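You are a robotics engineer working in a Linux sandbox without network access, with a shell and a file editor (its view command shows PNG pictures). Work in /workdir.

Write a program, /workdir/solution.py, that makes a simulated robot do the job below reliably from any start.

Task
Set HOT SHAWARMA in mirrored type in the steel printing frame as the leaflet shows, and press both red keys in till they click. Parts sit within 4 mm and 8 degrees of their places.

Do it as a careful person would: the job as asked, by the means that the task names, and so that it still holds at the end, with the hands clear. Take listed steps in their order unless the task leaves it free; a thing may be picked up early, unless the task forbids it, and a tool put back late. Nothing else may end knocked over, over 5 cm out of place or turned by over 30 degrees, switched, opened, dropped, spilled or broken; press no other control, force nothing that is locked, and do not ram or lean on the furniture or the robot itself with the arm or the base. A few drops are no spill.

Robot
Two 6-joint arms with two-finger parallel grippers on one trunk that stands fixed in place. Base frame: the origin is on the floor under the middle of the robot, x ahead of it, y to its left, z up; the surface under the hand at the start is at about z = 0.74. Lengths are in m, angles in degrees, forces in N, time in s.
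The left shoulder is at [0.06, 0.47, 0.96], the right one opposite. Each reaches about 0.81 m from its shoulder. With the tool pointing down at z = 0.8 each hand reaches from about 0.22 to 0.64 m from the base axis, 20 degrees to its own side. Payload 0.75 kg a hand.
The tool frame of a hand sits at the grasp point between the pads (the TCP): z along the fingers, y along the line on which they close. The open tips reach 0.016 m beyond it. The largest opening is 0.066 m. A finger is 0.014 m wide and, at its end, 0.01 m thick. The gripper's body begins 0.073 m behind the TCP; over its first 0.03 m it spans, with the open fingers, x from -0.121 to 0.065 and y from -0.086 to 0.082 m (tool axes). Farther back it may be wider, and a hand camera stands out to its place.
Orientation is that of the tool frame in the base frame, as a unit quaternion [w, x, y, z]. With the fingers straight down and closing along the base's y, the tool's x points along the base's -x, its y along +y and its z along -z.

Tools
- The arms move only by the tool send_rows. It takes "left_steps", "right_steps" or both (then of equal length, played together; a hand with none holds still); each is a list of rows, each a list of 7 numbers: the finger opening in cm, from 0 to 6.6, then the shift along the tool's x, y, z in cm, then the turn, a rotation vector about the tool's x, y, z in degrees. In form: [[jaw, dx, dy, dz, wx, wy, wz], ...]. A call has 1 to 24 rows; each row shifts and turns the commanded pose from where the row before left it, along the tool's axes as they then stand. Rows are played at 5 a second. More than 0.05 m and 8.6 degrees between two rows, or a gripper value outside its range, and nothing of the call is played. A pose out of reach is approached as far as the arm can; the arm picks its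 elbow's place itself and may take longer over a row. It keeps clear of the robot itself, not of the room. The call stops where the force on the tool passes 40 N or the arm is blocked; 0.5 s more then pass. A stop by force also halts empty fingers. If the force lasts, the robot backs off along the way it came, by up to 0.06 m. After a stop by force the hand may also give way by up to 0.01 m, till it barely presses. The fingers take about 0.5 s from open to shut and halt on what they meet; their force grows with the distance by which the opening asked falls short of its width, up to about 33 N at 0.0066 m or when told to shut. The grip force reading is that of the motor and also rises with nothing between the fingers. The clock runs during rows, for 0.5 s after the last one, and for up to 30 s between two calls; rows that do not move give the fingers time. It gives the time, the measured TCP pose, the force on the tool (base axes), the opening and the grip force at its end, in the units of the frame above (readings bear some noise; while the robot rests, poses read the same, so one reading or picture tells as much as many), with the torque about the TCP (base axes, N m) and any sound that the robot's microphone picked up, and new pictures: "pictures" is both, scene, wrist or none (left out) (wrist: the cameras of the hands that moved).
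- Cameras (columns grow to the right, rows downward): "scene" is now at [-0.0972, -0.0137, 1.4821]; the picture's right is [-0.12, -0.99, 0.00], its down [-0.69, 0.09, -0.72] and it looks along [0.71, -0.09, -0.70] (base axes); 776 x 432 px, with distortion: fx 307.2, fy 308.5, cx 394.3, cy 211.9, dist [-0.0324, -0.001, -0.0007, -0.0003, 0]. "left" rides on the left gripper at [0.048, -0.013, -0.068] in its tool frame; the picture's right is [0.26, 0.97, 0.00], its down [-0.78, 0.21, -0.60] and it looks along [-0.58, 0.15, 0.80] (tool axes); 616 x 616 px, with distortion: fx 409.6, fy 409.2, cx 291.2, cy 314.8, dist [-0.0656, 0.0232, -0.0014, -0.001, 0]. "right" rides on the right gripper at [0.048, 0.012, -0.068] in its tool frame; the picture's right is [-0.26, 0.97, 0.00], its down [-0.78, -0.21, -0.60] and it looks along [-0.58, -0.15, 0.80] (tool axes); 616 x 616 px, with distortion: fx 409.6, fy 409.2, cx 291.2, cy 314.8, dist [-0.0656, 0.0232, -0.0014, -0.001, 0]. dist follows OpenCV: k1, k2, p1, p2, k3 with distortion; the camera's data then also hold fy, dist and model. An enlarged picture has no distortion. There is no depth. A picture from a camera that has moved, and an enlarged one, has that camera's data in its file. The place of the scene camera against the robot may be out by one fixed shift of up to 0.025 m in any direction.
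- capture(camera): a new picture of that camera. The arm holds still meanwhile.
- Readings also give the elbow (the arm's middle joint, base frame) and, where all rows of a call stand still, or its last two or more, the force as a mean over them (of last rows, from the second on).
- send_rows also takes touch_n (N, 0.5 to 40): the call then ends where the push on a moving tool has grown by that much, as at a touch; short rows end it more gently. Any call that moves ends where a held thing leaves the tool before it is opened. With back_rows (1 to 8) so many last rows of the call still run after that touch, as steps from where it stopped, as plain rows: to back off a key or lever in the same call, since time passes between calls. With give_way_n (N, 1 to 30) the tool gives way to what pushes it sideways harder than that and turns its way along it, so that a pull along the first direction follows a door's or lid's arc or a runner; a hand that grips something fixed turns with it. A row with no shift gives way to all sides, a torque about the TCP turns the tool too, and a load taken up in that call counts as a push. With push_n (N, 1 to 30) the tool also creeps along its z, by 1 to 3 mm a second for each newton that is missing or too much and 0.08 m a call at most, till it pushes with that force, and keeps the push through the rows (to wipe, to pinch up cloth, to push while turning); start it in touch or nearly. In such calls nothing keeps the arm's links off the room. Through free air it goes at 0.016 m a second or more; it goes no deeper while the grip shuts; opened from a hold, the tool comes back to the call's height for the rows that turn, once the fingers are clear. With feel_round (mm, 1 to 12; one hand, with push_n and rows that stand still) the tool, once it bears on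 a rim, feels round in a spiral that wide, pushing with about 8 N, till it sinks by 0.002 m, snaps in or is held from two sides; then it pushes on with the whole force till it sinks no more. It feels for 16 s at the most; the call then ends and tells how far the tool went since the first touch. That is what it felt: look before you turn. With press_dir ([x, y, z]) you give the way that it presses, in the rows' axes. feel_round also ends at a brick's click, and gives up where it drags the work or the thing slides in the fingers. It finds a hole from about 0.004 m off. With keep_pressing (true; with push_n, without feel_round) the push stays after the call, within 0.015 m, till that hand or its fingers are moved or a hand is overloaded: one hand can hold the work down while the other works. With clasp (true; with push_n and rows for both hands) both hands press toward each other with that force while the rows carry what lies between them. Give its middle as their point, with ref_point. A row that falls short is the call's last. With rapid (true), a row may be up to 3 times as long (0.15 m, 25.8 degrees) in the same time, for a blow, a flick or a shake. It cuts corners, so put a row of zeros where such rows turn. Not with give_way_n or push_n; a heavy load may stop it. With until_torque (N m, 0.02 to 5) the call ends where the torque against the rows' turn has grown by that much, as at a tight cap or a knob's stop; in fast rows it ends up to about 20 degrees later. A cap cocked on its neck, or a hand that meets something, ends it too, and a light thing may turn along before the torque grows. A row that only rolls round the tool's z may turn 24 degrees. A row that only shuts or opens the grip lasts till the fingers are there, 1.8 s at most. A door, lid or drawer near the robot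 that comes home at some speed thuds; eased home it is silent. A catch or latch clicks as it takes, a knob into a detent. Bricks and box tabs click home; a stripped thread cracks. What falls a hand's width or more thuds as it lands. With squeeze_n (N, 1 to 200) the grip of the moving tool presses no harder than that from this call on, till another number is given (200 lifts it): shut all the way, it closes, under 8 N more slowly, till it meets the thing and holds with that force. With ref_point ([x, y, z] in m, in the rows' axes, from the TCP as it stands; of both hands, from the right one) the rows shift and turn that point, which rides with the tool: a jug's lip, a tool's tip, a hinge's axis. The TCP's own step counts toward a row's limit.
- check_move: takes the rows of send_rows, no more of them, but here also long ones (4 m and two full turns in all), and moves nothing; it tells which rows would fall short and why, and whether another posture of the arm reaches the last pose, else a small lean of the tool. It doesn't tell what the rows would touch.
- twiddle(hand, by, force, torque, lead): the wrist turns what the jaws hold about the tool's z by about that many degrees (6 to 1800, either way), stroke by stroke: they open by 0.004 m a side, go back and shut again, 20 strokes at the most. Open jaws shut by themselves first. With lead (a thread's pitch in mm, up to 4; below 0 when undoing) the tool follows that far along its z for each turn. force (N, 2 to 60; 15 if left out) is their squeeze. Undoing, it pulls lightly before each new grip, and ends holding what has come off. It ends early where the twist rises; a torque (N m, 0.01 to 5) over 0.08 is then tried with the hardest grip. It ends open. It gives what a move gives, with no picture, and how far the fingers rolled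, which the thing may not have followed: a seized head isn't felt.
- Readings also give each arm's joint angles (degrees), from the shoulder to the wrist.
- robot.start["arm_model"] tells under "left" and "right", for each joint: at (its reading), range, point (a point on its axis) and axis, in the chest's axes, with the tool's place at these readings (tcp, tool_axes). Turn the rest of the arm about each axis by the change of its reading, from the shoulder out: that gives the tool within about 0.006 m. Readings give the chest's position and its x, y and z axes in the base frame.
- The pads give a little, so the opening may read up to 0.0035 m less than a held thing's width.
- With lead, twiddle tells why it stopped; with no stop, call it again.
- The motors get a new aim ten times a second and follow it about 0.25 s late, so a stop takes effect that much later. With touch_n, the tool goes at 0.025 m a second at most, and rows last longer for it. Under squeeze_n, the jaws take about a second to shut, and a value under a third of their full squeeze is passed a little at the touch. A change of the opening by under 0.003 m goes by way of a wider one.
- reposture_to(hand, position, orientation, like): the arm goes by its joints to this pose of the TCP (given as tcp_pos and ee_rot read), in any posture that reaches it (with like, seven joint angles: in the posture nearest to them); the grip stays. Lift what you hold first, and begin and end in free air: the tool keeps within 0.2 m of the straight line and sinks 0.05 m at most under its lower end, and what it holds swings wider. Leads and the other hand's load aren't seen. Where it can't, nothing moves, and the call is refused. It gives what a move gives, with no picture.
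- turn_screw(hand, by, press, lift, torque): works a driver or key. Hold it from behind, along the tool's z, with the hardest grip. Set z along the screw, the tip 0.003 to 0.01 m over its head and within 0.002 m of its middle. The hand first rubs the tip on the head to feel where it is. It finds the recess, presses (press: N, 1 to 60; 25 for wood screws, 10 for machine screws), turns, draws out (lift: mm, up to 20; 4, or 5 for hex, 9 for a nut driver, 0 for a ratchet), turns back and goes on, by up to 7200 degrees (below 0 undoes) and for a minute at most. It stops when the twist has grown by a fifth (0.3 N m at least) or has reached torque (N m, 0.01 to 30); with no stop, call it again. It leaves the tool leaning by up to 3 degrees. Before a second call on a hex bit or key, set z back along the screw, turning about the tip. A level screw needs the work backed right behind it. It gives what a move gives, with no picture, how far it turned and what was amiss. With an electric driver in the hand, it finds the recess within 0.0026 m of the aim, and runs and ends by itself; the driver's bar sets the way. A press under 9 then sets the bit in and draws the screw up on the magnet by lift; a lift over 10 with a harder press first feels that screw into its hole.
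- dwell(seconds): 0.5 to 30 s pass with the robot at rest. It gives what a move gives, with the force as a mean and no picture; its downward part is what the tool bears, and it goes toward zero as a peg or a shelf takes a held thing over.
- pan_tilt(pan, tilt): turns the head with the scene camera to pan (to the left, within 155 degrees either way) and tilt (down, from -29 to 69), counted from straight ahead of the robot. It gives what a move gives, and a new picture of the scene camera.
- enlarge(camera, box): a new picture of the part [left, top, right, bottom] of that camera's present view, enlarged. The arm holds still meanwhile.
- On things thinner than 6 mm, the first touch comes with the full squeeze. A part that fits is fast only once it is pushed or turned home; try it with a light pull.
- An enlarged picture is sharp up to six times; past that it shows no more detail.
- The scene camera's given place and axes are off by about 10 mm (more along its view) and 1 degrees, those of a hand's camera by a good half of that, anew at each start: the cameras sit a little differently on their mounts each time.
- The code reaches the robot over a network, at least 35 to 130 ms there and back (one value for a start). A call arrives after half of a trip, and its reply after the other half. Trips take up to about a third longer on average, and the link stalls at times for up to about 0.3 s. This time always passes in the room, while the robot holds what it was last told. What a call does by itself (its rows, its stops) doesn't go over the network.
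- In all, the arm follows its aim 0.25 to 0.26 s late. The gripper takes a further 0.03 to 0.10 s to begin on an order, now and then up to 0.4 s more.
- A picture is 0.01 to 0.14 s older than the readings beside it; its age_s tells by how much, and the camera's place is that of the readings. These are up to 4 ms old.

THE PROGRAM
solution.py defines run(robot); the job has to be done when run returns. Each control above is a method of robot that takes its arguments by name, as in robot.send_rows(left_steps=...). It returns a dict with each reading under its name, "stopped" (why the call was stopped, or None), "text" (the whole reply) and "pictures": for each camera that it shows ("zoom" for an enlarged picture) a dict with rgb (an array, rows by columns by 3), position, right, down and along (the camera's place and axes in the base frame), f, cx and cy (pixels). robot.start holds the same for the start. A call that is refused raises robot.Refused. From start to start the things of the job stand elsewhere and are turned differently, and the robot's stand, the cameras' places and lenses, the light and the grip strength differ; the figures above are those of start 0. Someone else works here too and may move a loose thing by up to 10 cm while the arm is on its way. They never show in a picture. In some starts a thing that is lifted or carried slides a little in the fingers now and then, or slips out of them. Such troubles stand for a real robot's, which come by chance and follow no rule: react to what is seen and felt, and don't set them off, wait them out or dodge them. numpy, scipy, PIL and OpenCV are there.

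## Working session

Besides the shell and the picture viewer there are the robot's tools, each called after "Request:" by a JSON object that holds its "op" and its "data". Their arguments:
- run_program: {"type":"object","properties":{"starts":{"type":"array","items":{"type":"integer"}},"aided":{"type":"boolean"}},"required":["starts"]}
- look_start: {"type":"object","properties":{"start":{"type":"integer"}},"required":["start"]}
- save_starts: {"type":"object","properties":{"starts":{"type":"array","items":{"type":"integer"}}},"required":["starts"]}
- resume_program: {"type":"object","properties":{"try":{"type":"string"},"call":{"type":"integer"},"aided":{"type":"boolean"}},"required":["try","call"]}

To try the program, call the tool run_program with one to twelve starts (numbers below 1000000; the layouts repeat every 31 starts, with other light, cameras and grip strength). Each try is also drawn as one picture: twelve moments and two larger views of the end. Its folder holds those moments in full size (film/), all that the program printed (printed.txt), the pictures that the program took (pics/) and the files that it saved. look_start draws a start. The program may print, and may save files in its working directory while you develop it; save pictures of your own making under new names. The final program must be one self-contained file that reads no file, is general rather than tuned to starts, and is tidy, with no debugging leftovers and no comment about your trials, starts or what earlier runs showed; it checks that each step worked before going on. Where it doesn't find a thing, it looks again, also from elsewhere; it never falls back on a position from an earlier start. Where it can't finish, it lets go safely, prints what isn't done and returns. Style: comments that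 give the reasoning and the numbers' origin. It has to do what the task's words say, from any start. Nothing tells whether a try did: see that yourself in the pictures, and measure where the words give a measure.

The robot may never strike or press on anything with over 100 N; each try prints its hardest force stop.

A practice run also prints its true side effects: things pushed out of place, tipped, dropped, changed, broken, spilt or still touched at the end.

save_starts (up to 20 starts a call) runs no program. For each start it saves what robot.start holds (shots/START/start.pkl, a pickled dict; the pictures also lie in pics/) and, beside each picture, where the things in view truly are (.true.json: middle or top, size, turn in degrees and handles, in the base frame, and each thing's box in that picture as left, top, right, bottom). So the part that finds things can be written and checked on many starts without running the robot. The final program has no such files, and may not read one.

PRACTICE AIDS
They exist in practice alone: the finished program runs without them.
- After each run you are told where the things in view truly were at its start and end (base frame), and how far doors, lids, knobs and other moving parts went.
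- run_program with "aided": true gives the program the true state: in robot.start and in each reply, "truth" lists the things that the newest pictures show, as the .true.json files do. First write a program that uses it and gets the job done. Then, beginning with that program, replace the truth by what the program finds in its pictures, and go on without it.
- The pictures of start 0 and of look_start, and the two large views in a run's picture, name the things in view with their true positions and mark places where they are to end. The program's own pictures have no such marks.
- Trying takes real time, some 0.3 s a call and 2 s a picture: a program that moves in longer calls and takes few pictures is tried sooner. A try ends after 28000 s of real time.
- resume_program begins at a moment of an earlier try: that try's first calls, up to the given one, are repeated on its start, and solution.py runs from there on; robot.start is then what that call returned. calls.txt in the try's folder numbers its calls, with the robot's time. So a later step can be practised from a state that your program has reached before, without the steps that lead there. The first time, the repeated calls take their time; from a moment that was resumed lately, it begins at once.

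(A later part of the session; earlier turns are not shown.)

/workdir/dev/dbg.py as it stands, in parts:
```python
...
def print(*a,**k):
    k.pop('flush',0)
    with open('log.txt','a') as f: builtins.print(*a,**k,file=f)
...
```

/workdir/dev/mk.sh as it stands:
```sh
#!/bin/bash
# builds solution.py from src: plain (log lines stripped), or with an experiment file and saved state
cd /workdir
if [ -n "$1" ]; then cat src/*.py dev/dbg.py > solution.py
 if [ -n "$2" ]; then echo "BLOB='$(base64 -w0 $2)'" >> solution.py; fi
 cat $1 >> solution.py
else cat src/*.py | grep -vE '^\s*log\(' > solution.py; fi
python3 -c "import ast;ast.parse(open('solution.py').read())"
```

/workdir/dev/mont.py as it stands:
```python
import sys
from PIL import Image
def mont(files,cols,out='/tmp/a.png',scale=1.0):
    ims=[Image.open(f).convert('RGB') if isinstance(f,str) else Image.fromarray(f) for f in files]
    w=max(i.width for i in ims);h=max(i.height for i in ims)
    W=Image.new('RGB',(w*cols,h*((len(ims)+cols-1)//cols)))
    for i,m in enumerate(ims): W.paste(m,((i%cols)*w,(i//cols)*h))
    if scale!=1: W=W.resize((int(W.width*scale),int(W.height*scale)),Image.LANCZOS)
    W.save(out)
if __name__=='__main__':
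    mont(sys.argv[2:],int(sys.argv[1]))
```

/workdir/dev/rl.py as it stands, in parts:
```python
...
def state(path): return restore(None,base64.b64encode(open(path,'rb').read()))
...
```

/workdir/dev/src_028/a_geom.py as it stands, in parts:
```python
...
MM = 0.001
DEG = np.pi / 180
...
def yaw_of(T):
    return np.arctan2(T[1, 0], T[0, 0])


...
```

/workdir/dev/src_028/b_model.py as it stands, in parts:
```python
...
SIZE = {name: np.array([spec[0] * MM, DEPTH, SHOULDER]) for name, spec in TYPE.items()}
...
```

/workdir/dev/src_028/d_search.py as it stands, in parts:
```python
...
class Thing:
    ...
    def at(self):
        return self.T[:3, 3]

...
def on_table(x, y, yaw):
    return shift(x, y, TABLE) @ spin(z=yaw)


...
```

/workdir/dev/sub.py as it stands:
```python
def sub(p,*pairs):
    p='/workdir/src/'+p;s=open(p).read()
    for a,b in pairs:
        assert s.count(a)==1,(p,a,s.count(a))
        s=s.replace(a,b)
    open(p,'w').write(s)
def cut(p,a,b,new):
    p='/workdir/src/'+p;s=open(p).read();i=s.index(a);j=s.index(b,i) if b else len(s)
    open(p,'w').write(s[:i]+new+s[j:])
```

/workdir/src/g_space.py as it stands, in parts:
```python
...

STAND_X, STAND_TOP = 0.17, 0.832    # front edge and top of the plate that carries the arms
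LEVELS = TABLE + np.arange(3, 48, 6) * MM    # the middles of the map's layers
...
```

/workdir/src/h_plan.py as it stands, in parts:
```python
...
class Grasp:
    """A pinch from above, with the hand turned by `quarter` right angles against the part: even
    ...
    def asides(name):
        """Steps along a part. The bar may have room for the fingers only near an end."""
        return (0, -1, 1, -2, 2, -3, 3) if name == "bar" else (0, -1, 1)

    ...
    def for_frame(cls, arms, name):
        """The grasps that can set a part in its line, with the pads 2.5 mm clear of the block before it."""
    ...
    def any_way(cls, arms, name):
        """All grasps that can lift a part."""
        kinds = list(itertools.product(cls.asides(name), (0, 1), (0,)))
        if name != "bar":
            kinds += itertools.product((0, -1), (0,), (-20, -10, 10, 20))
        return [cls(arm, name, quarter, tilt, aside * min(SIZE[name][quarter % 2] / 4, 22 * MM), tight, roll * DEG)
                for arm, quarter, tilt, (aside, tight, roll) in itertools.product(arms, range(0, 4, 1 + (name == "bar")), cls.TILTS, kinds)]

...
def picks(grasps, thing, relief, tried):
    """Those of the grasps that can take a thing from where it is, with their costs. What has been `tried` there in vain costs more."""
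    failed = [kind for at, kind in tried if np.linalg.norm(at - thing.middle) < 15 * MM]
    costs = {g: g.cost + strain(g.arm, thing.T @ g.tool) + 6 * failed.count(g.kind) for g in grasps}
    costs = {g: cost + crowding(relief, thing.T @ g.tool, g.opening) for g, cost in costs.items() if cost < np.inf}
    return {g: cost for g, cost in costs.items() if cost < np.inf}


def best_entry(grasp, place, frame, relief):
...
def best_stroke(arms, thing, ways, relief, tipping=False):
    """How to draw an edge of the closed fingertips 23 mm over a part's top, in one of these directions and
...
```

```bash
cd /workdir; sed -n 301,600p src/i_job.py
```

```text
                at = entry.where(frame)
                log("+", at)
                short = np.r_[feels & (at[:2] < -1.2), at[2] > max(step[2] + 2, 8)]
                if not short.any():
                    break
                aim[:3] += short * (3, 3, -3)
            origin[:2] += feels * at[:2]
            if at[2] > max(step[2] + 3, 9):
                break
        log("steps", entry.overhang() / MM)
        # With one end on the rim, the bar's middle is still 6 mm up.
        seated = at[2] <= (4.5 if entry.place.name == "bar" else 9)
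        if not seated:
            # Off the walls first, or it would drag its neighbour up.
            arm.go(shift(z=1 * MM) @ entry.tool(frame, *(at - (1, 1, 0)), *step[3:]), shift(z=0.02) @ arm.tool, pace=0.005)
        return seated

    def insert(self, entry):
        place, arm, clicks = entry.place, self.held.arm, self.held.arm.clicks
        for _ in range(5):
            frame = self.hover(arm, shift(z=13 * MM) @ entry.tool(np.eye(4), *entry.steps()[0]))
            if entry.last_height() > 8 or entry.overhang() > 0.5 * MM:
                raise Trouble(f"the {place.name} has slid too far in the fingers")
            if self.work_in(entry, frame):
                break
        else:
            raise Trouble(f"the {place.name} does not go into its place")
        along = entry.end * entry.where(frame)[0] * MM
        self.release()
        place.part = shift(along) @ shift(*place.T[:3, 3]) @ entry.facing
        if place.name == "key":
            place.locked = arm.clicks > clicks
        else:
            view = arm.look()
            seen = self.frame_pose(view)
            # A block that does not close up tells of one before it that has fallen over.
            self.checked = self.sits(place, view, frame if seen is None else seen) and abs(place.gap()) < 3 * MM
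        # The whole forme is looked over before each key goes in, and before they are pressed.
        self.checked &= all(place.part is None for place in self.places[-3:])

    def sits(self, place, view, frame):
        """Whether the picture shows the part down in its place; notes where along the line it is."""
        starts = [frame @ shift(x * MM) @ place.part for x in (0, -2, 2, -5)]
        T, fit = fit_near(view, model(place.name, face=True), starts, spread([2, 0.5, 1.5], 1.5))
        off = twist_of(inv(place.part) @ inv(frame) @ T)
        log("placed", view, model(place.name, True), T, fit, frame @ shift(*place.T[:3, 3]) @ pose(place.part[:3, :3]))
        if fit.good(0.5) and place.name != "bar":
            place.part = place.part @ shift(off[0])
        return fit.good(0.5) and abs(off[2]) < 2.5 * MM

    def press(self, place):
        """Presses a key with the closed fingertips, which keep 4.5 mm off the type, as that is 3 mm higher."""
        relief, options = self.relief(), []
        for arm, quarter, tilt in itertools.product(self.arms, range(4), range(0, 21, 5)):
            top = place.T @ shift(2.5 * MM - (PAD_HALF, PAD_THICK)[quarter % 2], 0, SIZE["key"][2] + PAD_HALF * np.sin(tilt * DEG) / 2)
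            hand = top @ spin(z=quarter * np.pi / 2) @ hand_pose((0, 0, 0), 0, (0, -tilt * DEG, 0)) @ shift(*-TIP)
            cost = (tilt / 10) ** 2 + 0.3 * (arm is not self.busy) + 0.5 * (quarter % 2) + 3 * place.failed.count((arm, quarter))
            options.append((cost + strain(arm, self.frame.T @ hand) + crowding(relief, self.frame.T @ hand), arm, quarter, hand))
        _, arm, quarter, hand = min(options, key=lambda o: o[0])
        place.failed.append((arm, quarter))
        arm.opening = 25 * MM
        T, clicks = self.hover(arm, shift(z=0.04) @ hand) @ hand, arm.clicks
        arm.opening = 0
        arm.go(shift(z=7 * MM) @ T, pace=0.008)
        self.settle(arm, shift(z=7 * MM) @ T, 1.2 * MM)
        # The arm yields by about 1 mm for each newton, and a key clicks at 3 to 10 N.
        for depth in (-1, 2, 5, 9, 14):
            arm.go(shift(z=-depth * MM) @ T, pace=0.003, touching=True)
            log("press", arm.side, quarter, depth, arm.miss(T) / MM, arm.force, arm.clicks)
            if arm.clicks > clicks or arm.force[2] > 20:
                break
        high = arm.miss(T)[2]
        arm.go(shift(z=0.03) @ T, pace=0.01)
        place.locked = arm.clicks > clicks
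        self.checked = not all(key.locked for key in self.places[-2:])    # the finished forme gets a last look
        if not place.locked:
            if high > 5 * MM:    # it has not gone down into its slot, and has to be set again
                place.part = None
            raise Trouble("a key does not click")

    def stroke(self, thing, arm, ends):
        """Draws the closed fingertips over a part, aimed 3 to 5 mm below its top, which makes as many newtons."""
        arm.opening = 25 * MM
        self.travel(arm, shift(z=0.035) @ thing.T @ ends[0])
        view = arm.look()
        T, fit = fit_near(view, model(thing.name), [thing.T], spread(1.5, 3))
        log("stroke", view, thing.name, T, fit, thing.T)
        first, last = (T if fit.good(0.4) else thing.T) @ ends
        arm.opening, self.tried = 0, []
        arm.go(shift(z=7 * MM) @ first, pace=0.008)
        self.settle(arm, shift(z=7 * MM) @ first, 1.2 * MM)
        arm.go(shift(z=-3 * MM) @ first, shift(z=-5 * MM) @ last, pace=0.003, touching=True)
        log("stroked", arm.miss(last) / MM)
        arm.go(shift(z=0.03) @ arm.tool, pace=0.01)
        self.recover()

    def nudge(self, thing):
        """Drags a part that no grasp can take a little way."""
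        cost, arm, ends = best_stroke(self.arms, thing, yaw_of(self.frame.T) + np.arange(0, 360, 45) * DEG, self.relief(thing))
        log("nudge", thing.name, cost)
        if cost == np.inf:
            raise Trouble(f"no hand can get at the {thing.name}")
        self.stroke(thing, arm, ends)

    # ---- deciding

    def fetch(self, name):
        """Finds a missing part, and takes it one step towards standing upright on the table."""
        thing = self.seek(name)
        self.things.append(thing)
        if self.is_loose(thing):
            thing.T = flat(thing.T)
            return
        relief = self.relief(thing)
        # No grasp can roll the bar off its side, but it tips over under a finger like a domino.
        if name == "bar" and abs(thing.T[2, 1]) > np.cos(12 * DEG) and thing.middle[2] < TABLE + 11 * MM:
            cost, arm, ends = best_stroke(self.arms, thing, yaw_of(thing.T) + np.array([-90, 90]) * DEG, relief, tipping=True)
            log("topple", cost)
            if cost < 12:
                return self.stroke(thing, arm, ends)
        grasps = Grasp.righting(self.arms, thing)
        firsts = picks(grasps, thing, relief, self.tried)
        cost, grasp, T = best_rest(firsts, dict.fromkeys(firsts, 0), MIDDLE, relief)
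        log("fetch", name, cost, grasp and (grasp.kind, grasp.tilt / DEG, T[:3, 3] / MM, T[:3, 2]))
        if not grasp or cost - grasp.cost > 40:
            return self.nudge(thing)
        # If there is no room here for the grasps that would right it, it is taken to where there is.
        better = {other: other.cost for other in grasps if other.lie[2, 2] > grasp.lie[2, 2] + 0.5}
        for other in better:
            other.lie = grasp.lie
        roomy = best_rest({grasp: 0}, better, MIDDLE, relief)[2]
        log("roomy", len(better), roomy is not None and (roomy[:3, 3] / MM, roomy[:3, 2]))
        self.pick(thing, grasp)
        self.set_down(T if roomy is None else roomy)
        self.recover()

    def advance(self, name, goals):
        """One move of a part: straight to its goal, or to a spot where it can be gripped better.
        For each grasp, `goals` holds a cost and either an entry into the frame or a pose on the table."""
        things, options = [thing for thing in self.things if thing.name == name], []
        for thing in things:
            options += [(cost + goals[g][0] + 0.3 * (g.arm is not self.busy), thing, g, goals[g][1])
                        for g, cost in picks(goals, thing, self.relief(thing), self.tried).items()]
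        for thing in things if min([o[0] for o in options], default=np.inf) > 9 else ():
            relief = self.relief(thing)
            firsts = picks(Grasp.any_way(self.arms, name), thing, relief, self.tried)
            cost, grasp, T = best_rest(firsts, {g: more + g.cost for g, (more, _) in goals.items()}, thing.at, relief)
            options.append((cost + 8, thing, grasp, T))
        cost, thing, grasp, goal = min(options, key=lambda o: o[0])
        if cost > 60:
            return self.nudge(thing)
        log("plan", name, cost, str(grasp.kind[:2]), float(grasp.kind[2]), grasp.kind[3], grasp.tilt / DEG, grasp.roll / DEG, goal.cost if isinstance(goal, Entry) else goal[:2, 3] / MM)
        self.pick(thing, grasp)
        if isinstance(goal, Entry):
            self.insert(goal)
        else:
            self.set_down(goal)

    def fill(self, place):
        relief = self.relief()
        self.advance(place.name, {g: best_entry(g, place, self.frame.T, relief) for g in Grasp.for_frame(self.arms, place.name)})

    def put_back(self, home):
        """A spare letter goes back to where it stood, or, for easier reach, 2 cm nearer the middle."""
        thing = next((thing for thing in self.things if thing.name == home.name), None)
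        if not thing:
            return self.fetch(home.name)
        relief, inwards = self.relief(thing), (MIDDLE - home.at) / np.linalg.norm(MIDDLE - home.at)
        spots = [T for T in (home.T, shift(*0.02 * inwards) @ home.T) if relief.headroom(apply(T, corners(home.name)) + MM * UP, 5 * MM).min() > 0]
        if not spots:
            raise Trouble(f"the spare {home.name} has no room where it stood")
        self.advance(home.name, {g: min(((strain(g.arm, T @ g.squared) + crowding(relief, T @ g.squared, g.opening), T) for T in spots),
                                        key=lambda o: o[0]) for g in Grasp.any_way(self.arms, home.name) if not g.roll})
        self.recover()

    def let_go(self):
        """Frees the working hand, wherever it was stopped; a part that is still held is set down."""
        arm = self.busy
        if self.held and arm.width < self.held.width - 4 * MM:
            self.held, self.slipped = None, True
        if self.held:
            T = best_rest({self.held: 0}, {self.held: 0}, self.frame.at, self.relief())[2]
            if T is None:
                raise Trouble(f"there is no room to set the {self.held.name} down")
            self.doubted.append(Thing(self.held.name, T))
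            self.set_down(T)
        elif arm and arm.tool[2, 3] < TABLE + 0.07:
            arm.grip(min(max(arm.width + 7 * MM, arm.opening), WIDEST))
            arm.go(shift(z=0.03) @ arm.tool)
            log("after trouble", arm.look())

    def recover(self):
        self.checked = False
        self.let_go()
        self.survey()

    def amiss(self):
        """Looks the forme over with the scene camera, and from a hand at each part that seems wrong there."""
        def wrong(places, view):
            frame = self.frame_pose(view)
            return [place for place in places if not self.sits(place, view, self.frame.T if frame is None else frame)]

        self.clear()
        filled = [place for place in self.places if place.part is not None and place.name != "key"]
        for place in wrong(filled[1:] or filled, self.head.look(self.frame.at[:2] - 0.11, self.frame.at[:2] + 0.11)):
            at = (self.frame.T @ place.T)[:3, 3]
            yield from wrong([place], self.peer(self.nearest_arm(at), at, height=0.09))

    def inspect(self):
        """A line with a fault in it is taken out from its end, a part at a time; a locked one is left alone."""
        self.faults = []
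        for place in self.amiss():
            if not any(other.locked for other in place.line):
                last = [place, *(other for other in place.line if other.part is not None)][-1]
                log("vacate", place.name, last.name)
                last.part = None
                return self.fetch(last.name)
            self.faults.append(f"seating the {place.name}")
        self.checked = True

    def undone(self):
        return ([f"setting the {place.name}" for place in self.places if place.part is None]
                + ["pressing a key" for key in self.places[-2:] if not key.locked]
                + [f"putting the spare {home.name} back" for home in self.astray()])

    def next_step(self):
        empty = [place for place in self.places if place.part is None]
        loose = [key for key in self.places[-2:] if not key.locked]
        if not self.calibrated:
            self.calibrate()
        elif self.missing():
            self.fetch(self.missing()[0])
        elif not self.checked:
            self.inspect()
        elif empty:
            self.fill(empty[0])
        elif loose:
            self.press(loose[0])
        else:
            self.put_back(self.astray()[0])

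    def attempt(self, step):
        try:
            step()
            return True
        except (Trouble, self.robot.Refused) as trouble:
            print("Trouble:", trouble)
            log("TROUBLE", self.busy and self.busy.tool[:3, 3] / MM)
            return False

    def work(self):
        """Goes on till the job is done, or 40 steps in a row have brought it no further."""
        least, idle, well = len(self.undone()), 0, True
        while (self.undone() or not self.checked) and idle < 40:
            well = self.attempt(self.next_step if well else self.recover)
            left = len(self.undone())
            least, idle = min(least, left), 0 if left < least else idle + 1

    def finish(self):
        """Empty hands, out of the way."""
        for _ in range(3):
            if self.attempt(self.let_go) and self.attempt(self.clear):
                break


def run(robot):
    job = Job(robot)
    job.work()
    job.finish()
    left = job.undone() + job.faults
    print("Not done: " + ", ".join(left) if left else "The forme is set and both keys have clicked.")
```

```bash
cd /workdir; cat dev/dbg.py dev/x8.py dev/rl.py dev/lib.py; ls runs | tail -40; cp -r src dev/src_031
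```

```text
import pickle,time,re
np.set_printoptions(suppress=True,linewidth=200,precision=1)
U=np.r_[[MM]*3,[DEG]*3]
PICS=[0];TRACE=[]
def _draw(im,view,name,T,col):
    E=(model(name) if isinstance(name,str) else name)(inv(T)[:3,3]);Q=apply(T,E[:,:3]);u=view.project(Q[Q[:,2]>.015]);u=u[view.inside(u)]
    for x in u: im[int(round(x[1])),int(round(x[0]))]=col
import builtins,io
def print(*a,**k):
    k.pop('flush',0)
    with open('log.txt','a') as f: builtins.print(*a,**k,file=f)
def log(tag,*a):
    out=[]
    if tag=='+': TRACE.append(a[0]);return
    if tag=='steps': a=(*TRACE,*a);TRACE.clear()
    if tag=='stray':
        PICS[0]+=1;ims=[]
        pickle.dump((a[2],a[3],[(t.name,t.T) for t in a[4]],np.packbits(a[5].solid),[(cv2.imencode('.png',v.rgb)[1],v.T,v.f,v.centre,v.dist,np.packbits(v.hidden)) for v in a[0]]),open('s%03d.pkl'%PICS[0],'wb'))
        for v in a[0]:
            im=v.rgb.copy()
            if a[1]: _draw(im,v,a[1].name,inv(v.T)@a[1].T,(0,255,255))
            ims.append(cv2.copyMakeBorder(im,0,776-im.shape[0],0,776-im.shape[1],0)[:616])
        cv2.imwrite('s%03d.jpg'%PICS[0],np.hstack([ims[0]]+[i[:,:616] for i in ims[1:]])[...,::-1],[1,92]);print('stray #%d'%PICS[0],bool(a[1]));return
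    if a and isinstance(a[0],View):
        v=a[0]
        if not hasattr(v,'n'): PICS[0]+=1;v.n=PICS[0];v.im=v.rgb.copy()
        out.append('#%d'%v.n)
        if len(a)>=5:
            name,T,fit,T0=a[1:5];_draw(v.im,v,name,inv(v.T)@T,(0,255,255));name=name if isinstance(name,str) else name.__closure__[1].cell_contents if hasattr(name,'__closure__') else 'f';pickle.dump((tag,name,T,T0,fit.share,v.T,v.given,np.packbits(v.hidden),v.n),open('fits.pkl','ab'))
            out+=[name,'%.2f/%d'%(fit.share,fit.count),twist_of(inv(T0)@T)/U];a=a[5:]
        else: a=a[1:]
        cv2.imwrite('v%03d.jpg'%v.n,v.im[...,::-1],[1,92])
    for x in a:
        if isinstance(x,dict):
            m=[l for l in x['text'].split('\n') if re.search('sound|heard|click|thud|short',l,re.I)]
            if m: out.append(m)
        elif x is not None: out.append('%.1f'%x if isinstance(x,float) else x)
    if tag or out: print(tag,*out,flush=True)
def calls(robot):
    class W:
        n=0
        def __getattr__(s,k):
            x=getattr(robot,k)
            if k in('start','Refused'): return x
            def f(**kw):
                W.n+=1;return x(**kw)
            return f
    return W()
def save(job,name):
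    r=job.robot
    for o in (job,job.head,*job.arms): o.robot=None
    w=job.head.whole;job.head.whole=None
    def enc(o): return o
    d=dict(arms=[(a.errors,a.seat,a.lead,a.q,a.opening,a.width,a.chain.__dict__) for a in job.arms],head=job.head.errors,things=[(t.name,t.T) for t in job.things],frame=job.frame.T,solid=np.packbits(job.space.solid),tall=np.packbits(job.space.tall),parts=[p.part for p in job.places],busy=job.busy and job.busy.side,whole=dict(rgb=w.rgb[:,:,:]*0+100,f=w.f[0],fy=w.f[1],cx=w.centre[0],cy=w.centre[1],dist=w.dist,right=w.given[:3,0],down=w.given[:3,1],along=w.given[:3,2],position=w.given[:3,3]))
    import zlib
    open(name+'.st','wb').write(zlib.compress(pickle.dumps(d)))
    job.head.whole=w
    for o in (job,job.head,*job.arms): o.robot=r
    print('saved',name,'call',type(r).n)
def restore(robot,blob):
    import zlib,base64
    d=pickle.loads(zlib.decompress(base64.b64decode(blob)))
    job=Job.__new__(Job);job.robot=robot;job.arms=[]
    for side,(e,seat,lead,q,o,w,ch) in zip(('right','left'),d['arms']):
        a=Arm.__new__(Arm);a.robot,a.side,a.errors,a.seat,a.lead,a.q,a.opening,a.width=robot,side,e,seat,lead,q,o,w
        a.clicks=0;a.chain=Chain.__new__(Chain);a.chain.__dict__.update(dict(lengths=np.array([.3062,.3]),lowest=8.78*DEG));a.chain.__dict__.update(ch);job.arms.append(a)
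    job.head=Head.__new__(Head);job.head.robot=robot;job.head.errors=d['head'];job.head.whole=View(d['whole'])
    job.places=leaflet()
    for p,x in zip(job.places,d['parts']): p.part=x
    job.things=[Thing(*t) for t in d['things']];job.frame=Thing('frame',d['frame']);job.space=Space()
    for k in('solid','tall'):
        x=getattr(job.space,k);x[:]=np.unpackbits(d[k])[:x.size].reshape(x.shape)
    job.calibrated=job.checked=True;job.tried=[];job.doubted=[];job.faults=[];job.held=None;job.busy=next((a for a in job.arms if a.side==d['busy']),None)
    return job

def tname(n):
    if n.startswith('letter'): return n.split()[1].upper()
    return {'steel printing frame':'frame','yellow spacing bar':'bar','spit picture block':'spit','red locking key':'key'}.get(n)
def judge(robot):
    r=robot.capture(camera='scene');t=r.get('truth')
    if not t: return
    t=t['things'] if isinstance(t,dict) else t
    P=[(tname(x['name']),shift(*x['centre'])@spin(z=x['yaw']*DEG)) for x in t]
    F=next(T for n,T in P if n=='frame')@shift(z=-.009);out=[]
    for p in leaflet():
        c=[inv(p.T)@inv(F)@T for n,T in P if n==p.name]
        if not c: out.append(p.name+' unseen');continue
        T=min(c,key=lambda T:np.linalg.norm(T[:2,3]));d=T[:3,3]/MM-(0,0,{'bar':6,'key':10}.get(p.name,12));a=wrap(yaw_of(T),np.pi if p.name in SAME_BOTH_WAYS else 2*np.pi)/DEG
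        if abs(d).max()>2 or abs(a)>3: out.append('%s %s %.0f'%(p.name,d.round(1),a))
    print('JUDGE',out)
def run(robot):
    robot=calls(robot);t=time.time()
    job=Job(robot);job.attempt(job.calibrate);save(job,'cal')
    job.work();job.finish();builtins.print('FAILED' if job.undone() else 'DONE',job.undone(),job.faults);save(job,'end')
    print('time',time.time()-t)
    judge(robot)
from lib import *
class Dummy: pass
def load011(s):
    V,TH,A,model=pickle.load(open(f'/workdir/runs/011_start{s}/log.pkl','rb'))
    things=[Thing(n,T) for n,T in TH]
    arms={}
    for side,(e,seat) in zip(('right','left'),A):
        a=Arm.__new__(Arm);a.side=side;a.chain=Chain(model[side],shift(0,0,.96));a.errors=e.copy();a.seat=seat;arms[side]=a
    h=Head.__new__(Head);h.errors=np.zeros(6);arms['head']=h
    views=[]
    for o,rgb,T,given,f,c,dist,hid,q,S in V:
        v=View(dict(rgb=rgb,f=f[0],fy=f[1],cx=c[0],cy=c[1],dist=dist,right=given[:3,0],down=given[:3,1],along=given[:3,2],position=given[:3,3]))
        v.T=T;v.hidden=hid;v.q=q;v.owner=arms[o];v.sightings={}
        for k,(free,w,m,sh) in S.items():
            F=Dummy();F.free=F.T=free;F.weight=w;F.misfit=m;F.share=sh;v.sightings[None if k is None else things[k]]=F
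        views.append(v)
    return views,things,arms
U=np.r_[[MM]*3,[DEG]*3]
import base64,os
from PIL import Image
exec(open('/workdir/dev/dbg.py').read().replace('precision=1','precision=2'));print=builtins.print
def state(path): return restore(None,base64.b64encode(open(path,'rb').read()))
def picture(path,job=None):
    d=json.load(open(path.replace('.png','.json')));d['rgb']=np.array(Image.open(path).convert('RGB'))
    v=View(d)
    if job:
        side=path.split('_')[-1][:-4]
        if side in('right','left'):
            a=job.arms[side=='left'];v.owner=a;T=v.given@inv(a.seat);v.q=a.chain.inverse(T);v.T=a.camera(v)
        else: v.owner=job.head;v.T=job.head.camera(v)
    return v
def dots(im,view,name,seen,k=1,col=(0,255,255)):
    E=part_edges(name,inv(seen)[:3,3]);Q=apply(seen,E[:,:3]);u=view.project(Q[Q[:,2]>.015])
    for x in u[view.inside(u)]: cv2.circle(im,(int(round((x[0]+.5)*k-.5)),int(round((x[1]+.5)*k-.5))),1,col,-1)
    return im
def fits(run):
    out=[];f=open(f'/workdir/runs/{run}/fits.pkl','rb')
    while 1:
        try: out.append(pickle.load(f))
        except EOFError: return out
import glob,pickle,json,sys
exec(''.join(open(f).read() for f in sorted(glob.glob('/workdir/src/*.py'))),globals())
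np.set_printoptions(suppress=True,linewidth=200,precision=3)
from mont import mont
def tname(n):
    if n.startswith('letter'): return n.split()[1].upper()
    return {'steel printing frame':'frame','yellow spacing bar':'bar','spit picture block':'spit','red locking key':'key'}.get(n)
def tpose(t): return shift(t['centre'][0],t['centre'][1],TABLE)@spin(z=t['yaw']*DEG)
def truth(s):
    return [(tname(t['name']),tpose(t)) for t in json.load(open(f'/workdir/shots/{s%31}/pics/000_scene.true.json'))['things']]
def draw(im,view,name,T,col=(0,0,255),r=0):
    E=part_edges(name,inv(T)[:3,3]);Q=apply(T,E[:,:3]);u=view.project(Q[Q[:,2]>.015])
    for x in u[view.inside(u)]: cv2.circle(im,(int(round(x[0])),int(round(x[1]))),r,col,-1)
    return im
022_start37
022_start38
022_start39
022_start40
022_start42
022_start43
022_start44
023_start44
024_start33
025_start31
025_start32
025_start34
025_start37
025_start39
025_start40
026_start45
026_start46
026_start62
026_start63
026_start64
026_start65
026_start66
026_start67
027_start63
028_start63
028_start68
028_start69
028_start70
029_start71
029_start72
029_start73
029_start74
030_start75
030_start76
030_start77
030_start93
031_start94
031_start95
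031_start96
031_start97
```

```bash
cd /workdir; cat > dev/st2.py <<'EOF'
from rl import *
import sys,time
G=globals()
for run in sys.argv[1:]:
    job=state(f'/workdir/runs/{run}/cal.st')
    print(run,'frame',job.frame.at[:2],'minx',min(t.at[0] for t in job.things).round(3))
    for top in (0.832,0.842):
        G['STAND_TOP']=top
        relief=job.relief();out=[]
        for p in job.places:
            goals={g:best_entry(g,p,job.frame.T,relief) for g in Grasp.for_frame(job.arms,p.name)}
            e=min(c+g.cost for g,(c,_) in goals.items())
            d=min([c+goals[g][0] for t in job.things if t.name==p.name for g,c in picks(goals,t,job.relief(t),[]).items()],default=np.inf)
            out.append('%s %.0f/%.0f'%(p.name[0],e,d))
            p.part=p.T
        for p in job.places: p.part=None
        print(top,*out)
EOF
PYTHONPATH=dev python3 - <<'EOF'
from rl import *
import glob
for f in sorted(glob.glob('/workdir/runs/02[5-9]*/cal.st')+glob.glob('/workdir/runs/03*/cal.st')):
    j=state(f);print(f.split('/')[-2],j.frame.at[:2],round(yaw_of(j.frame.T)/DEG),min(t.at[0] for t in j.things).round(3))
EOF
```

```text
Traceback (most recent call last):
  File "<stdin>", line 1, in <module>
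  File "/workdir/dev/rl.py", line 1, in <module>
    from lib import *
  File "/workdir/dev/lib.py", line 2, in <module>
    exec(''.join(open(f).read() for f in sorted(glob.glob('/workdir/src/*.py'))),globals())
    ~~~~^^^^^^^^^^^^^^^^^^^^^^^^^^^^^^^^^^^^^^^^^^^^^^^^^^^^^^^^^^^^^^^^^^^^^^^^^^^^^^^^^^^
  File "<string>", line 6, in <module>
ModuleNotFoundError: No module named 'cv2'
```

```bash
cd /workdir; PYTHONPATH=dev:$PYTHONPATH python3 - <<'EOF'
from rl import *
import glob
for f in sorted(glob.glob('/workdir/runs/02[5-9]*/cal.st')+glob.glob('/workdir/runs/03*/cal.st')):
    j=state(f);print(f.split('/')[-2],j.frame.at[:2],round(yaw_of(j.frame.T)/DEG),min(t.at[0] for t in j.things).round(3))
EOF
```

```text
025_start31 [ 0.32 -0.15] -90 0.251
025_start32 [ 0.33 -0.03] -89 0.291
025_start34 [ 0.3  -0.15] -88 0.246
025_start37 [ 0.29 -0.07] -90 0.254
025_start39 [ 0.27 -0.05] -86 0.291
025_start40 [0.31 0.01] -90 0.251
026_start45 [0.3  0.02] -92 0.244
026_start46 [ 0.27 -0.06] -88 0.261
026_start62 [ 0.32 -0.15] -90 0.252
026_start63 [ 0.33 -0.03] -89 0.291
026_start64 [ 0.3  -0.19] -84 0.256
026_start65 [ 0.3  -0.16] -88 0.251
026_start66 [ 0.3  -0.08] -106 0.304
026_start67 [0.33 0.06] -90 0.246
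028_start63 [ 0.33 -0.03] -88 0.291
028_start68 [ 0.29 -0.07] -90 0.256
028_start69 [ 0.29 -0.03] -102 0.277
028_start70 [ 0.27 -0.05] -86 0.288
029_start71 [0.31 0.01] -90 0.25
029_start72 [0.34 0.01] -99 0.38
029_start73 [ 0.29 -0.04] -90 0.309
029_start74 [0.34 0.04] 113 0.231
030_start75 [ 0.27 -0.14] -94 0.271
030_start76 [0.3  0.02] -92 0.246
030_start77 [ 0.27 -0.06] -87 0.259
030_start93 [ 0.32 -0.15] -90 0.25
031_start94 [ 0.33 -0.03] -89 0.29
031_start95 [ 0.3  -0.19] -84 0.256
031_start96 [ 0.29 -0.15] -88 0.248
031_start97 [ 0.3  -0.08] -106 0.305
```

```bash
cd /workdir; export PYTHONPATH=dev:$PYTHONPATH; sed -i "s/^G=globals()/G=Relief.__init__.__globals__/" dev/st2.py; time python3 dev/st2.py 028_start70 030_start75 030_start77 029_start74 026_start66 028_start69
```

```text
028_start70 frame [ 0.27 -0.05] minx 0.288
0.832 b 1/1 s 0/0 H 1/1 O 1/1 T 1/1 s 1/1 S 0/7 H 0/0 A 0/0 W 0/4 A 0/0 R 0/inf M 0/inf A 0/0 k 2/2 k 1/1
0.842 b 1/1 s 0/0 H 1/1 O 1/1 T 1/1 s 1/1 S 1/inf H 1/1 A 1/1 W 1/6 A 1/1 R 1/inf M 1/inf A 1/1 k 2/2 k 2/2
030_start75 frame [ 0.27 -0.14] minx 0.271
0.832 b 1/1 s 1/4 H 1/1 O 1/1 T 0/0 s 0/2 S 0/0 H 0/0 A 0/0 W 0/inf A 0/0 R 0/0 M 0/0 A 0/0 k 1/1 k 1/1
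0.842 b 1/1 s 1/4 H 1/1 O 1/1 T 0/0 s 0/2 S 1/1 H 1/1 A 1/1 W 1/inf A 1/1 R 1/1 M 1/1 A 1/1 k 1/1 k 2/2
030_start77 frame [ 0.27 -0.06] minx 0.259
0.832 b 1/1 s 0/0 H 0/1 O 0/1 T 0/1 s 0/0 S 0/3 H 0/3 A 0/1 W 0/1 A 0/0 R 0/inf M 0/12 A 0/0 k 1/1 k 1/1
0.842 b 1/1 s 0/0 H 0/1 O 0/3 T 0/1 s 0/0 S 1/inf H 1/10 A 1/2 W 1/2 A 1/2 R 1/inf M 1/inf A 1/1 k 1/1 k 2/2
029_start74 frame [0.34 0.04] minx 0.231
0.832 b 0/1 s 0/0 H 0/2 O 0/0 T 0/8 s 0/0 S 0/13 H 0/2 A 0/0 W 0/inf A 0/0 R 0/0 M 0/0 A 0/1 k 1/2 k 1/2
0.842 b 0/1 s 0/0 H 0/2 O 0/0 T 0/8 s 0/0 S 0/13 H 0/2 A 0/0 W 0/inf A 0/0 R 0/0 M 0/0 A 0/1 k 1/2 k 1/2
026_start66 frame [ 0.3  -0.08] minx 0.304
0.832 b 0/0 s 0/1 H 0/0 O 0/4 T 0/0 s 0/7 S 0/12 H 0/0 A 0/2 W 0/1 A 0/2 R 0/7 M 0/0 A 0/2 k 1/1 k 1/1
0.842 b 0/0 s 0/1 H 0/0 O 0/4 T 0/0 s 0/7 S 1/13 H 1/1 A 1/6 W 1/1 A 0/3 R 0/7 M 0/0 A 0/2 k 1/1 k 1/1
028_start69 frame [ 0.29 -0.03] minx 0.277
0.832 b 0/0 s 0/1 H 0/0 O 0/0 T 0/3 s 0/1 S 0/0 H 0/0 A 0/0 W 0/0 A 0/0 R 0/inf M 0/10 A 0/0 k 1/1 k 1/1
0.842 b 0/0 s 0/1 H 0/0 O 0/0 T 0/3 s 0/1 S 1/1 H 1/1 A 1/1 W 1/1 A 1/1 R 1/inf M 1/10 A 0/0 k 1/1 k 1/1
real	0m24.242s
user	0m23.407s
sys	0m1.028s
```

```bash
cd /workdir; grep -nE "plan|miss|Trouble|fetch|nudge|down|locate" runs/031_start96/log.txt | head -60; cat dev/x17.py
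```

```text
6:plan bar 0.3 ('right', 0) 0.0 0 0.0 0.0 0.0
9:Trouble: tumbled
14:locate bar [222.8 -87.2 745.6] [ -0.7   0.1 -10. ] 2184 2132 4
17:plan bar 45.8 ('right', 2) 1.0 1 0.0 0.0 [390. -90.]
19:down [ 0.1  0.3 10.4]
20:miss [ 0.1  0.3 10.4] [0.1 0.4 1.6] [ 70.2  41.6  84.5  -0.   53.5 -18.7]
21:Trouble: the fingers do not get down beside the bar
26:locate bar [222.5 -87.2 746.3] [ 0.1  0.1 10. ] 2195 2145 7
29:plan bar 45.8 ('right', 0) 1.0 1 0.0 0.0 [390. -90.]
31:down [ 1.  -0.7 10.4]
32:miss [ 1.  -0.7 10.4] [0.  0.1 0.9] [ 70.1  41.4  84.9  -0.2  53.  -18.6]
33:Trouble: the fingers do not get down beside the bar
38:locate bar [222.7 -86.8 747.2] [-0.2  0.  10. ] 2222 2125 11
41:plan bar 50.5 ('left', 0) -1.0 1 0.0 0.0 [390. -90.]
43:down [-0.8  0.3 11.9]
44:miss [-0.8  0.3 11.9] [-0.1  0.2  1.6] [ 71.6  47.8  71.8  -3.3  63.2 -21.7]
45:Trouble: the fingers do not get down beside the bar
50:locate bar [222.5 -87.2 746.9] [ -0.8  -0.  -10. ] 2235 2154 25
53:plan bar 51.8 ('right', 2) 1.0 1 0.0 0.0 [390. -90.]
55:down [-0.8 -1.4 10. ]
56:miss [-0.8 -1.4 10. ] [-0.1 -0.8  1. ] [ 70.3  41.4  84.9  -0.2  53.3 -18.1]
57:Trouble: the fingers do not get down beside the bar
62:locate bar [222.6 -87.4 746.8] [ 0.5 -0.  10. ] 2231 2161 11
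65:plan bar 50.7 ('left', 2) -1.0 1 0.0 0.0 [390. -90.]
67:down [ 0.7  1.1 11.3]
68:miss [ 0.7  1.1 11.3] [-1.   1.2  0.6] [ 71.5  47.7  72.1  -3.6  63.  -21.8]
69:Trouble: the fingers do not get down beside the bar
74:locate bar [222.7 -87.1 746.3] [ -0.3  -0.  -10. ] 2210 2150 13
77:plan bar 52.1 ('left', 2) 1.0 1 0.0 0.0 [390. -90.]
79:down [-0.7  2.6 13. ]
80:miss [-0.7  2.6 13. ] [0.3 0.4 1.2] [ 71.7  47.3  72.6  -3.5  63.4 158.7]
81:Trouble: the fingers do not get down beside the bar
86:locate bar [222.7 -87.3 746.3] [ -0.  -0. -10.] 2200 2138 14
89:plan bar 56.7 ('left', 0) -1.0 1 0.0 0.0 [390. -90.]
91:down [-0.2  0.4 11.1]
92:miss [-0.2  0.4 11.1] [-0.1  0.   1.5] [ 71.6  47.6  72.4  -3.5  62.9 -21.6]
93:Trouble: the fingers do not get down beside the bar
98:locate bar [222.6 -87.4 746.5] [  0.7  -0.2 -10. ] 2190 2121 17
101:plan bar 51.8 ('right', 0) 1.0 1 0.0 0.0 [390. -90.]
103:down [ 2.   3.3 10.5]
104:miss [ 2.   3.3 10.5] [ 0.1 -0.6  0.9] [ 70.2  41.7  84.3  -0.2  52.8 -18.7]
105:Trouble: the fingers do not get down beside the bar
110:locate bar [222.5 -86.6 746.3] [ -0.4   0.1 -10. ] 2202 2128 20
113:plan bar 57.6 ('right', 2) 1.0 1 0.0 0.0 [390. -90.]
115:down [-0.2 -0.1 10.2]
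116:miss [-0.2 -0.1 10.2] [-0.1 -0.3  1.7] [ 70.3  41.5  84.7  -0.3  53.3 -18.5]
117:Trouble: the fingers do not get down beside the bar
122:locate bar [222.6 -87.1 746.4] [ -0.5   0.1 -10. ] 2218 2151 12
125:plan bar 58.2 ('left', 2) 1.0 1 0.0 0.0 [390. -90.]
127:down [-0.7 -0.9 11.9]
128:miss [-0.7 -0.9 11.9] [-1.3  3.5  3.1] [ 71.7  47.6  72.4  -3.4  62.9 158.6]
129:Trouble: the fingers do not get down beside the bar
134:locate bar [222.6 -87.5 746.1] [ -0.6   0.  -10. ] 2206 2105 48
137:nudge bar 59.3
143:locate bar [227.1 -82.1 745.8] [ -0.4   0.  -10. ] 2352 2263 18
146:plan bar 23.4 ('right', 2) 1.0 1 0.0 0.0 [390. -90.]
148:down [ 1.5  0.6 10.4]
149:miss [ 1.5  0.6 10.4] [-0.3  0.   1. ] [ 70.   42.4  82.9  -0.5  53.5 -18.6]
150:Trouble: the fingers do not get down beside the bar
155:locate bar [227.5 -82.  746.1] [ 0.1  0.1 10. ] 2339 2251 15
import sys
def run(robot):
    robot=calls(robot);t=time.time();seed=int(abs(robot.start['left_tcp_pos'][0])*1e4);rng=np.random.default_rng(seed)
    job=Job(robot);job.attempt(job.calibrate);save(job,'cal')
    job.places=job.places[:1];job.places[0].locked=True
    ins=Job.insert;n=[0]
    def insert(job,entry):
        n[0]+=1;arm=job.held.arm;g=job.held
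        if n[0]<=4:
            # a drop near or on the frame
            T=job.frame.T@shift(rng.uniform(-.08,.08),rng.uniform(-.07,.07))@spin(z=rng.uniform(-.5,.5))@shift(z=.045)@inv(entry.place.T)@entry.tool(np.eye(4),0,0,0)
            if strain(arm,T)>8: n[0]-=1;return insert(job,entry)
            job.travel(arm,T);arm.go(arm.tool@spin(y=rng.uniform(-10,10)*DEG));arm.grip(.04);robot.dwell(seconds=1);job.held=None;job.slipped=True
            print('DROP bar');raise Trouble('tumbled')
        if n[0]<=8:
            # stood on its side by a stroke
            job.set_down(best_rest({g:0},{g:0},MIDDLE,job.relief())[2]);thing=job.things[-1]
            cost,arm,ends=best_stroke(job.arms,thing,yaw_of(thing.T)+np.array([-90,90])*DEG,job.relief(thing),True)
            way=(ends[1]-ends[0])[:3,3];way/=np.linalg.norm(way);print('UPSET',cost)
            if cost<12: job.stroke(thing,arm,np.array([shift(*way*.003)@ends[0],shift(*way*-.002)@ends[1]]))
            return
        return ins(job,entry)
    Job.insert=insert
    job.work();job.finish();builtins.print('left',n,job.undone());print('time',time.time()-t)
```

```bash
cd /workdir; grep -B2 -E "^(down|miss)" runs/02[2456]_start*/log.txt | grep -E "plan|down|miss" | head -50; grep -E "^plan (S|R|M|H|A)" runs/025_start39/log.txt runs/026_start46/log.txt
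```

```text
runs/022_start33/log.txt-plan T 15.1 ('right', 1) 0.0 False 30.0 10.0 [450. -70.]
runs/022_start33/log.txt:miss [-2.6 -2.5 -6.2] [0.9 0.8 0.3] [ 48.4  61.7  51.4 -23.9  39.6  66.1]
runs/022_start38/log.txt-plan bar 0.3 ('right', 0) 0.0 False 0.0 0.0 0.0
runs/022_start38/log.txt:down [0.4 0.9 3.6]
runs/022_start38/log.txt-plan M 10.4 ('left', 0) 0.0 False 30.0 0.0 4.6
runs/022_start38/log.txt:down [ 2.5 -1.1  4. ]
runs/022_start43/log.txt-plan R 0.1 ('left', 2) 1.0 False 0.0 0.0 0.0
runs/022_start43/log.txt:miss [ 1.3 -2.4  3.5] [-0.2  0.2 -2. ] [ 40.3  50.1  66.9  -0.8  62.9 -37.6]
runs/022_start44/log.txt-plan spit 10.8 ('left', 2) 0.0 False 15.0 0.0 [370. -30.]
runs/022_start44/log.txt:miss [-0.6 -0.5  4.9] [-0.2  0.4 -0.7] [ 31.3  58.7  50.5   6.6  56.6 -33.6]
runs/022_start44/log.txt-plan spit 11.2 ('left', 2) -1.0 False 15.0 0.0 [410. -50.]
runs/022_start44/log.txt:down [ 1.3 -0.5  4. ]
runs/022_start44/log.txt-plan W 17.4 ('left', 1) 0.0 False 25.0 20.0 [430. -50.]
runs/022_start44/log.txt:down [ 2.6 -1.3  3.6]
runs/025_start31/log.txt-plan S 3.2 ('right', 0) -1.0 0 15.0 0.0 1.1
runs/025_start31/log.txt:down [2.8 0.8 5.2]
runs/025_start34/log.txt-plan M 8.5 ('left', 3) 0.0 0 0.0 0.0 [290.  30.]
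runs/025_start34/log.txt:miss [-2.9 -0.7  0.4] [ 2.4 -3.5 -1.8] [ 53.1  40.7  87.   -3.2  54.8 -63.9]
runs/025_start39/log.txt-plan H 16.3 ('right', 3) 0.0 0 35.0 0.0 [430. -50.]
runs/025_start39/log.txt:down [3.7 1.3 6.3]
runs/025_start39/log.txt-plan key 1.4 ('left', 2) -1.0 0 5.0 0.0 0.1
runs/025_start39/log.txt:down [ 1.6 -2.4  5.4]
runs/025_start40/log.txt-plan T 2.2 ('right', 2) 1.0 0 0.0 0.0 0.0
runs/025_start40/log.txt:down [-0.4  1.4  6.5]
runs/025_start40/log.txt:miss [-0.7  1.   6.1] [-0.9  0.3  1. ] [ 62.9  29.1 108.8  -3.8  41.  151.6]
runs/026_start62/log.txt-plan H 0.6 ('right', 2) 1.0 0 -5.0 0.0 0.1
runs/026_start62/log.txt:miss [-0.5 -4.  -2.5] [0.5 1.2 0.3] [ 65.4  55.   58.4   4.6  62.3 124.6]
runs/026_start62/log.txt-plan A 4.3 ('right', 2) 1.0 0 15.0 0.0 1.1
runs/026_start62/log.txt:miss [0.3 2.8 5.8] [-1.9 -5.3  0.9] [ 67.4  64.   39.7  15.4  69.6 -73.9]
runs/026_start64/log.txt-plan T 0.4 ('right', 2) 1.0 0 0.0 0.0 0.0
runs/026_start64/log.txt:miss [0.9 1.  3.2] [-1.3 -0.9 -1.1] [  46.7   55.5   56.1   -1.4   66.5 -128.6]
runs/026_start64/log.txt-plan H 2.9 ('right', 0) 1.0 0 5.0 0.0 0.1
runs/026_start64/log.txt:miss [1.3 1.5 3.3] [-0.9  0.1 -1.6] [ 69.3  64.6  37.6   3.6  76.4 -90.5]
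runs/026_start64/log.txt-plan R 10.3 ('left', 0) 0.0 0 15.0 0.0 [330.  10.]
runs/026_start64/log.txt:down [1.4 1.4 3. ]
runs/026_start64/log.txt-plan A 10.0 ('left', 3) 0.0 0 20.0 0.0 [350. -10.]
runs/026_start64/log.txt:miss [-0.2  3.1 -3.7] [-0.2  1.3  0.1] [46.6 56.4 58.  -8.9 45.4 21.9]
runs/026_start65/log.txt-plan key 1.5 ('right', 0) 1.0 0 -5.0 0.0 0.1
runs/026_start65/log.txt:miss [-0.9 -3.2 -0.5] [ 1.   0.5 -2.4] [  52.5   58.8   50.9   -5.2   68.3 -119.1]
runs/026_start66/log.txt-plan R 7.7 ('left', 0) -1.0 0 20.0 0.0 2.0
runs/026_start66/log.txt:down [ 2.6 -1.7  3.3]
runs/026_start66/log.txt:miss [-3.1  1.2 -5.1] [-4.8  4.2  0.9] [ 38.4  69.5  31.8  16.9  70.9 -66.5]
runs/026_start67/log.txt-plan H 0.3 ('left', 2) -1.0 0 5.0 0.0 0.1
runs/026_start67/log.txt:miss [-3.2  0.6 -2.1] [ 4.5 -1.1 -1.5] [ 23.5  55.7  56.8   3.8  63.7 -28.7]
runs/026_start67/log.txt-plan A 9.0 ('left', 2) 1.0 0 25.0 0.0 3.2
runs/026_start67/log.txt:down [ 1.6 -1.4  4.4]
runs/025_start39/log.txt:plan H 0.0 ('right', 2) 1.0 0 0.0 0.0 0.0
runs/025_start39/log.txt:plan H 0.3 ('right', 0) 1.0 0 0.0 0.0 0.0
runs/025_start39/log.txt:plan S 7.0 ('left', 2) -1.0 0 15.0 0.0 1.1
runs/025_start39/log.txt:plan H 16.3 ('right', 3) 0.0 0 35.0 0.0 [430. -50.]
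runs/025_start39/log.txt:plan H 0.7 ('right', 2) 1.0 0 -5.0 0.0 0.1
runs/025_start39/log.txt:plan A 0.1 ('right', 2) 0.0 0 0.0 0.0 0.0
runs/025_start39/log.txt:plan A 8.1 ('left', 2) 0.0 0 0.0 0.0 [430.  90.]
runs/025_start39/log.txt:plan A 0.1 ('left', 0) 0.0 0 0.0 0.0 0.0
runs/025_start39/log.txt:plan R 10.1 ('right', 3) 0.0 0 20.0 0.0 [430. -70.]
runs/025_start39/log.txt:plan R 0.1 ('right', 2) 1.0 0 0.0 0.0 0.0
runs/025_start39/log.txt:plan M 9.1 ('left', 3) 0.0 0 15.0 0.0 [490. 150.]
runs/025_start39/log.txt:plan M 9.1 ('left', 3) 0.0 0 15.0 0.0 [510. 170.]
runs/025_start39/log.txt:plan M 0.0 ('left', 0) 0.0 0 0.0 0.0 0.0
runs/025_start39/log.txt:plan A 8.1 ('left', 1) 0.0 0 0.0 0.0 [350. 190.]
runs/025_start39/log.txt:plan A 0.0 ('left', 0) 0.0 0 0.0 0.0 0.0
runs/026_start46/log.txt:plan H 1.7 ('left', 0) -1.0 0 10.0 0.0 0.5
runs/026_start46/log.txt:plan S 3.8 ('right', 0) -1.0 0 15.0 0.0 1.1
runs/026_start46/log.txt:plan H 3.1 ('right', 0) 1.0 0 15.0 0.0 1.1
runs/026_start46/log.txt:plan A 0.5 ('right', 2) 0.0 0 0.0 0.0 0.0
runs/026_start46/log.txt:plan A 0.5 ('left', 0) -1.0 0 5.0 0.0 0.1
runs/026_start46/log.txt:plan R 9.6 ('left', 3) 0.0 0 20.0 0.0 [450.  90.]
runs/026_start46/log.txt:plan R 0.1 ('left', 0) -1.0 0 0.0 0.0 0.0
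runs/026_start46/log.txt:plan M 11.7 ('right', 2) -1.0 0 25.0 0.0 [ 510. -150.]
runs/026_start46/log.txt:plan M 0.0 ('right', 2) 0.0 0 0.0 0.0 0.0
runs/026_start46/log.txt:plan A 15.1 ('right', 2) 0.0 0 30.0 10.0 [ 510. -150.]
runs/026_start46/log.txt:plan A 0.0 ('right', 2) 0.0 0 0.0 0.0 0.0
```

```bash
cd /workdir; export PYTHONPATH=dev:$PYTHONPATH; python3 - <<'EOF'
from sub import *
sub('g_space.py',("STAND_X, STAND_TOP = 0.17, 0.832    # front edge and top of the plate that carries the arms",
 "STAND_X, STAND_TOP = 0.17, 0.838    # front edge of the plate that carries the arms, and how low a hand may go over it"))
sub('h_plan.py',("""        kinds = list(itertools.product(cls.asides(name), (0, 1), (0,)))
        if name != "bar":
            kinds += itertools.product((0, -1), (0,), (-20, -10, 10, 20))
""","""        kinds = [*itertools.product(cls.asides(name), (0, 1), (0,)), *itertools.product((0, -1), (0,), (-20, -10, 10, 20))]
"""))
EOF
cat > /tmp/t.py <<'EOF'
from rl import *
job=state('/workdir/runs/031_start96/cal.st')
bar=next(t for t in job.things if t.name=='bar')
for x in (0.2225,0.215,0.21):
  bar.T=on_table(x,-0.0872,yaw_of(job.frame.T))
  c=picks(Grasp.any_way(job.arms,'bar'),bar,job.relief(bar),[])
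  print(x,job.frame.at,[(round(c[g],1),g.kind,round(g.tilt/DEG),round(g.roll/DEG)) for g in sorted(c,key=c.get)[:3]])
  print(best_stroke(job.arms,bar,yaw_of(job.frame.T) + np.arange(0, 360, 45) * DEG, job.relief(bar))[0])
EOF
python3 /tmp/t.py
```

```text
0.2225 [ 0.29 -0.15  0.74] []
79.16303590072953
0.215 [ 0.29 -0.15  0.74] []
35.62866729432468
0.21 [ 0.29 -0.15  0.74] []
27.630793307019168
```

```bash
cd /workdir; export PYTHONPATH=dev:$PYTHONPATH; python3 - <<'EOF'
from sub import *
sub('h_plan.py',("""        kinds = [*itertools.product(cls.asides(name), (0, 1), (0,)), *itertools.product((0, -1), (0,), (-20, -10, 10, 20))]
        return [cls(arm, name, quarter, tilt, aside * min(SIZE[name][quarter % 2] / 4, 22 * MM), tight, roll * DEG)
                for arm, quarter, tilt, (aside, tight, roll) in itertools.product(arms, range(0, 4, 1 + (name == "bar")), cls.TILTS, kinds)]
""","""        quarters, kinds = range(0, 4, 1 + (name == "bar")), ((0, 0), (1, 0), (0, -20), (0, -10), (0, 10), (0, 20))
        return [cls(arm, name, quarter, tilt, aside * min(SIZE[name][quarter % 2] / 4, 22 * MM), tight, roll * DEG)
                for arm, quarter, tilt, aside, (tight, roll) in itertools.product(arms, quarters, cls.TILTS, cls.asides(name), kinds)]
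"""))
EOF
time python3 /tmp/t.py
```

```text
0.2225 [ 0.29 -0.15  0.74] [(np.float64(54.9), ('right', 2, np.float64(1.0), 0, np.float64(1.0)), 0, 20), (np.float64(54.9), ('left', 0, np.float64(-1.0), 0, np.float64(-1.0)), 0, -20), (np.float64(55.5), ('right', 0, np.float64(-1.0), 0, np.float64(-1.0)), 0, -20)]
78.11877814998968
0.215 [ 0.29 -0.15  0.74] []
36.62637455180732
0.21 [ 0.29 -0.15  0.74] []
26.306817465914833
real	0m2.210s
user	0m2.358s
sys	0m0.044s
```

```bash
cd /workdir; sed -i 's/job.calibrated=job.checked=True;job.tried=\[\]/job.calibrated=job.checked=True;job.spares=[];job.slipped=False;job.tried=[]/' dev/dbg.py; dev/mk.sh dev/x8.py
```

```text
(no output)
```

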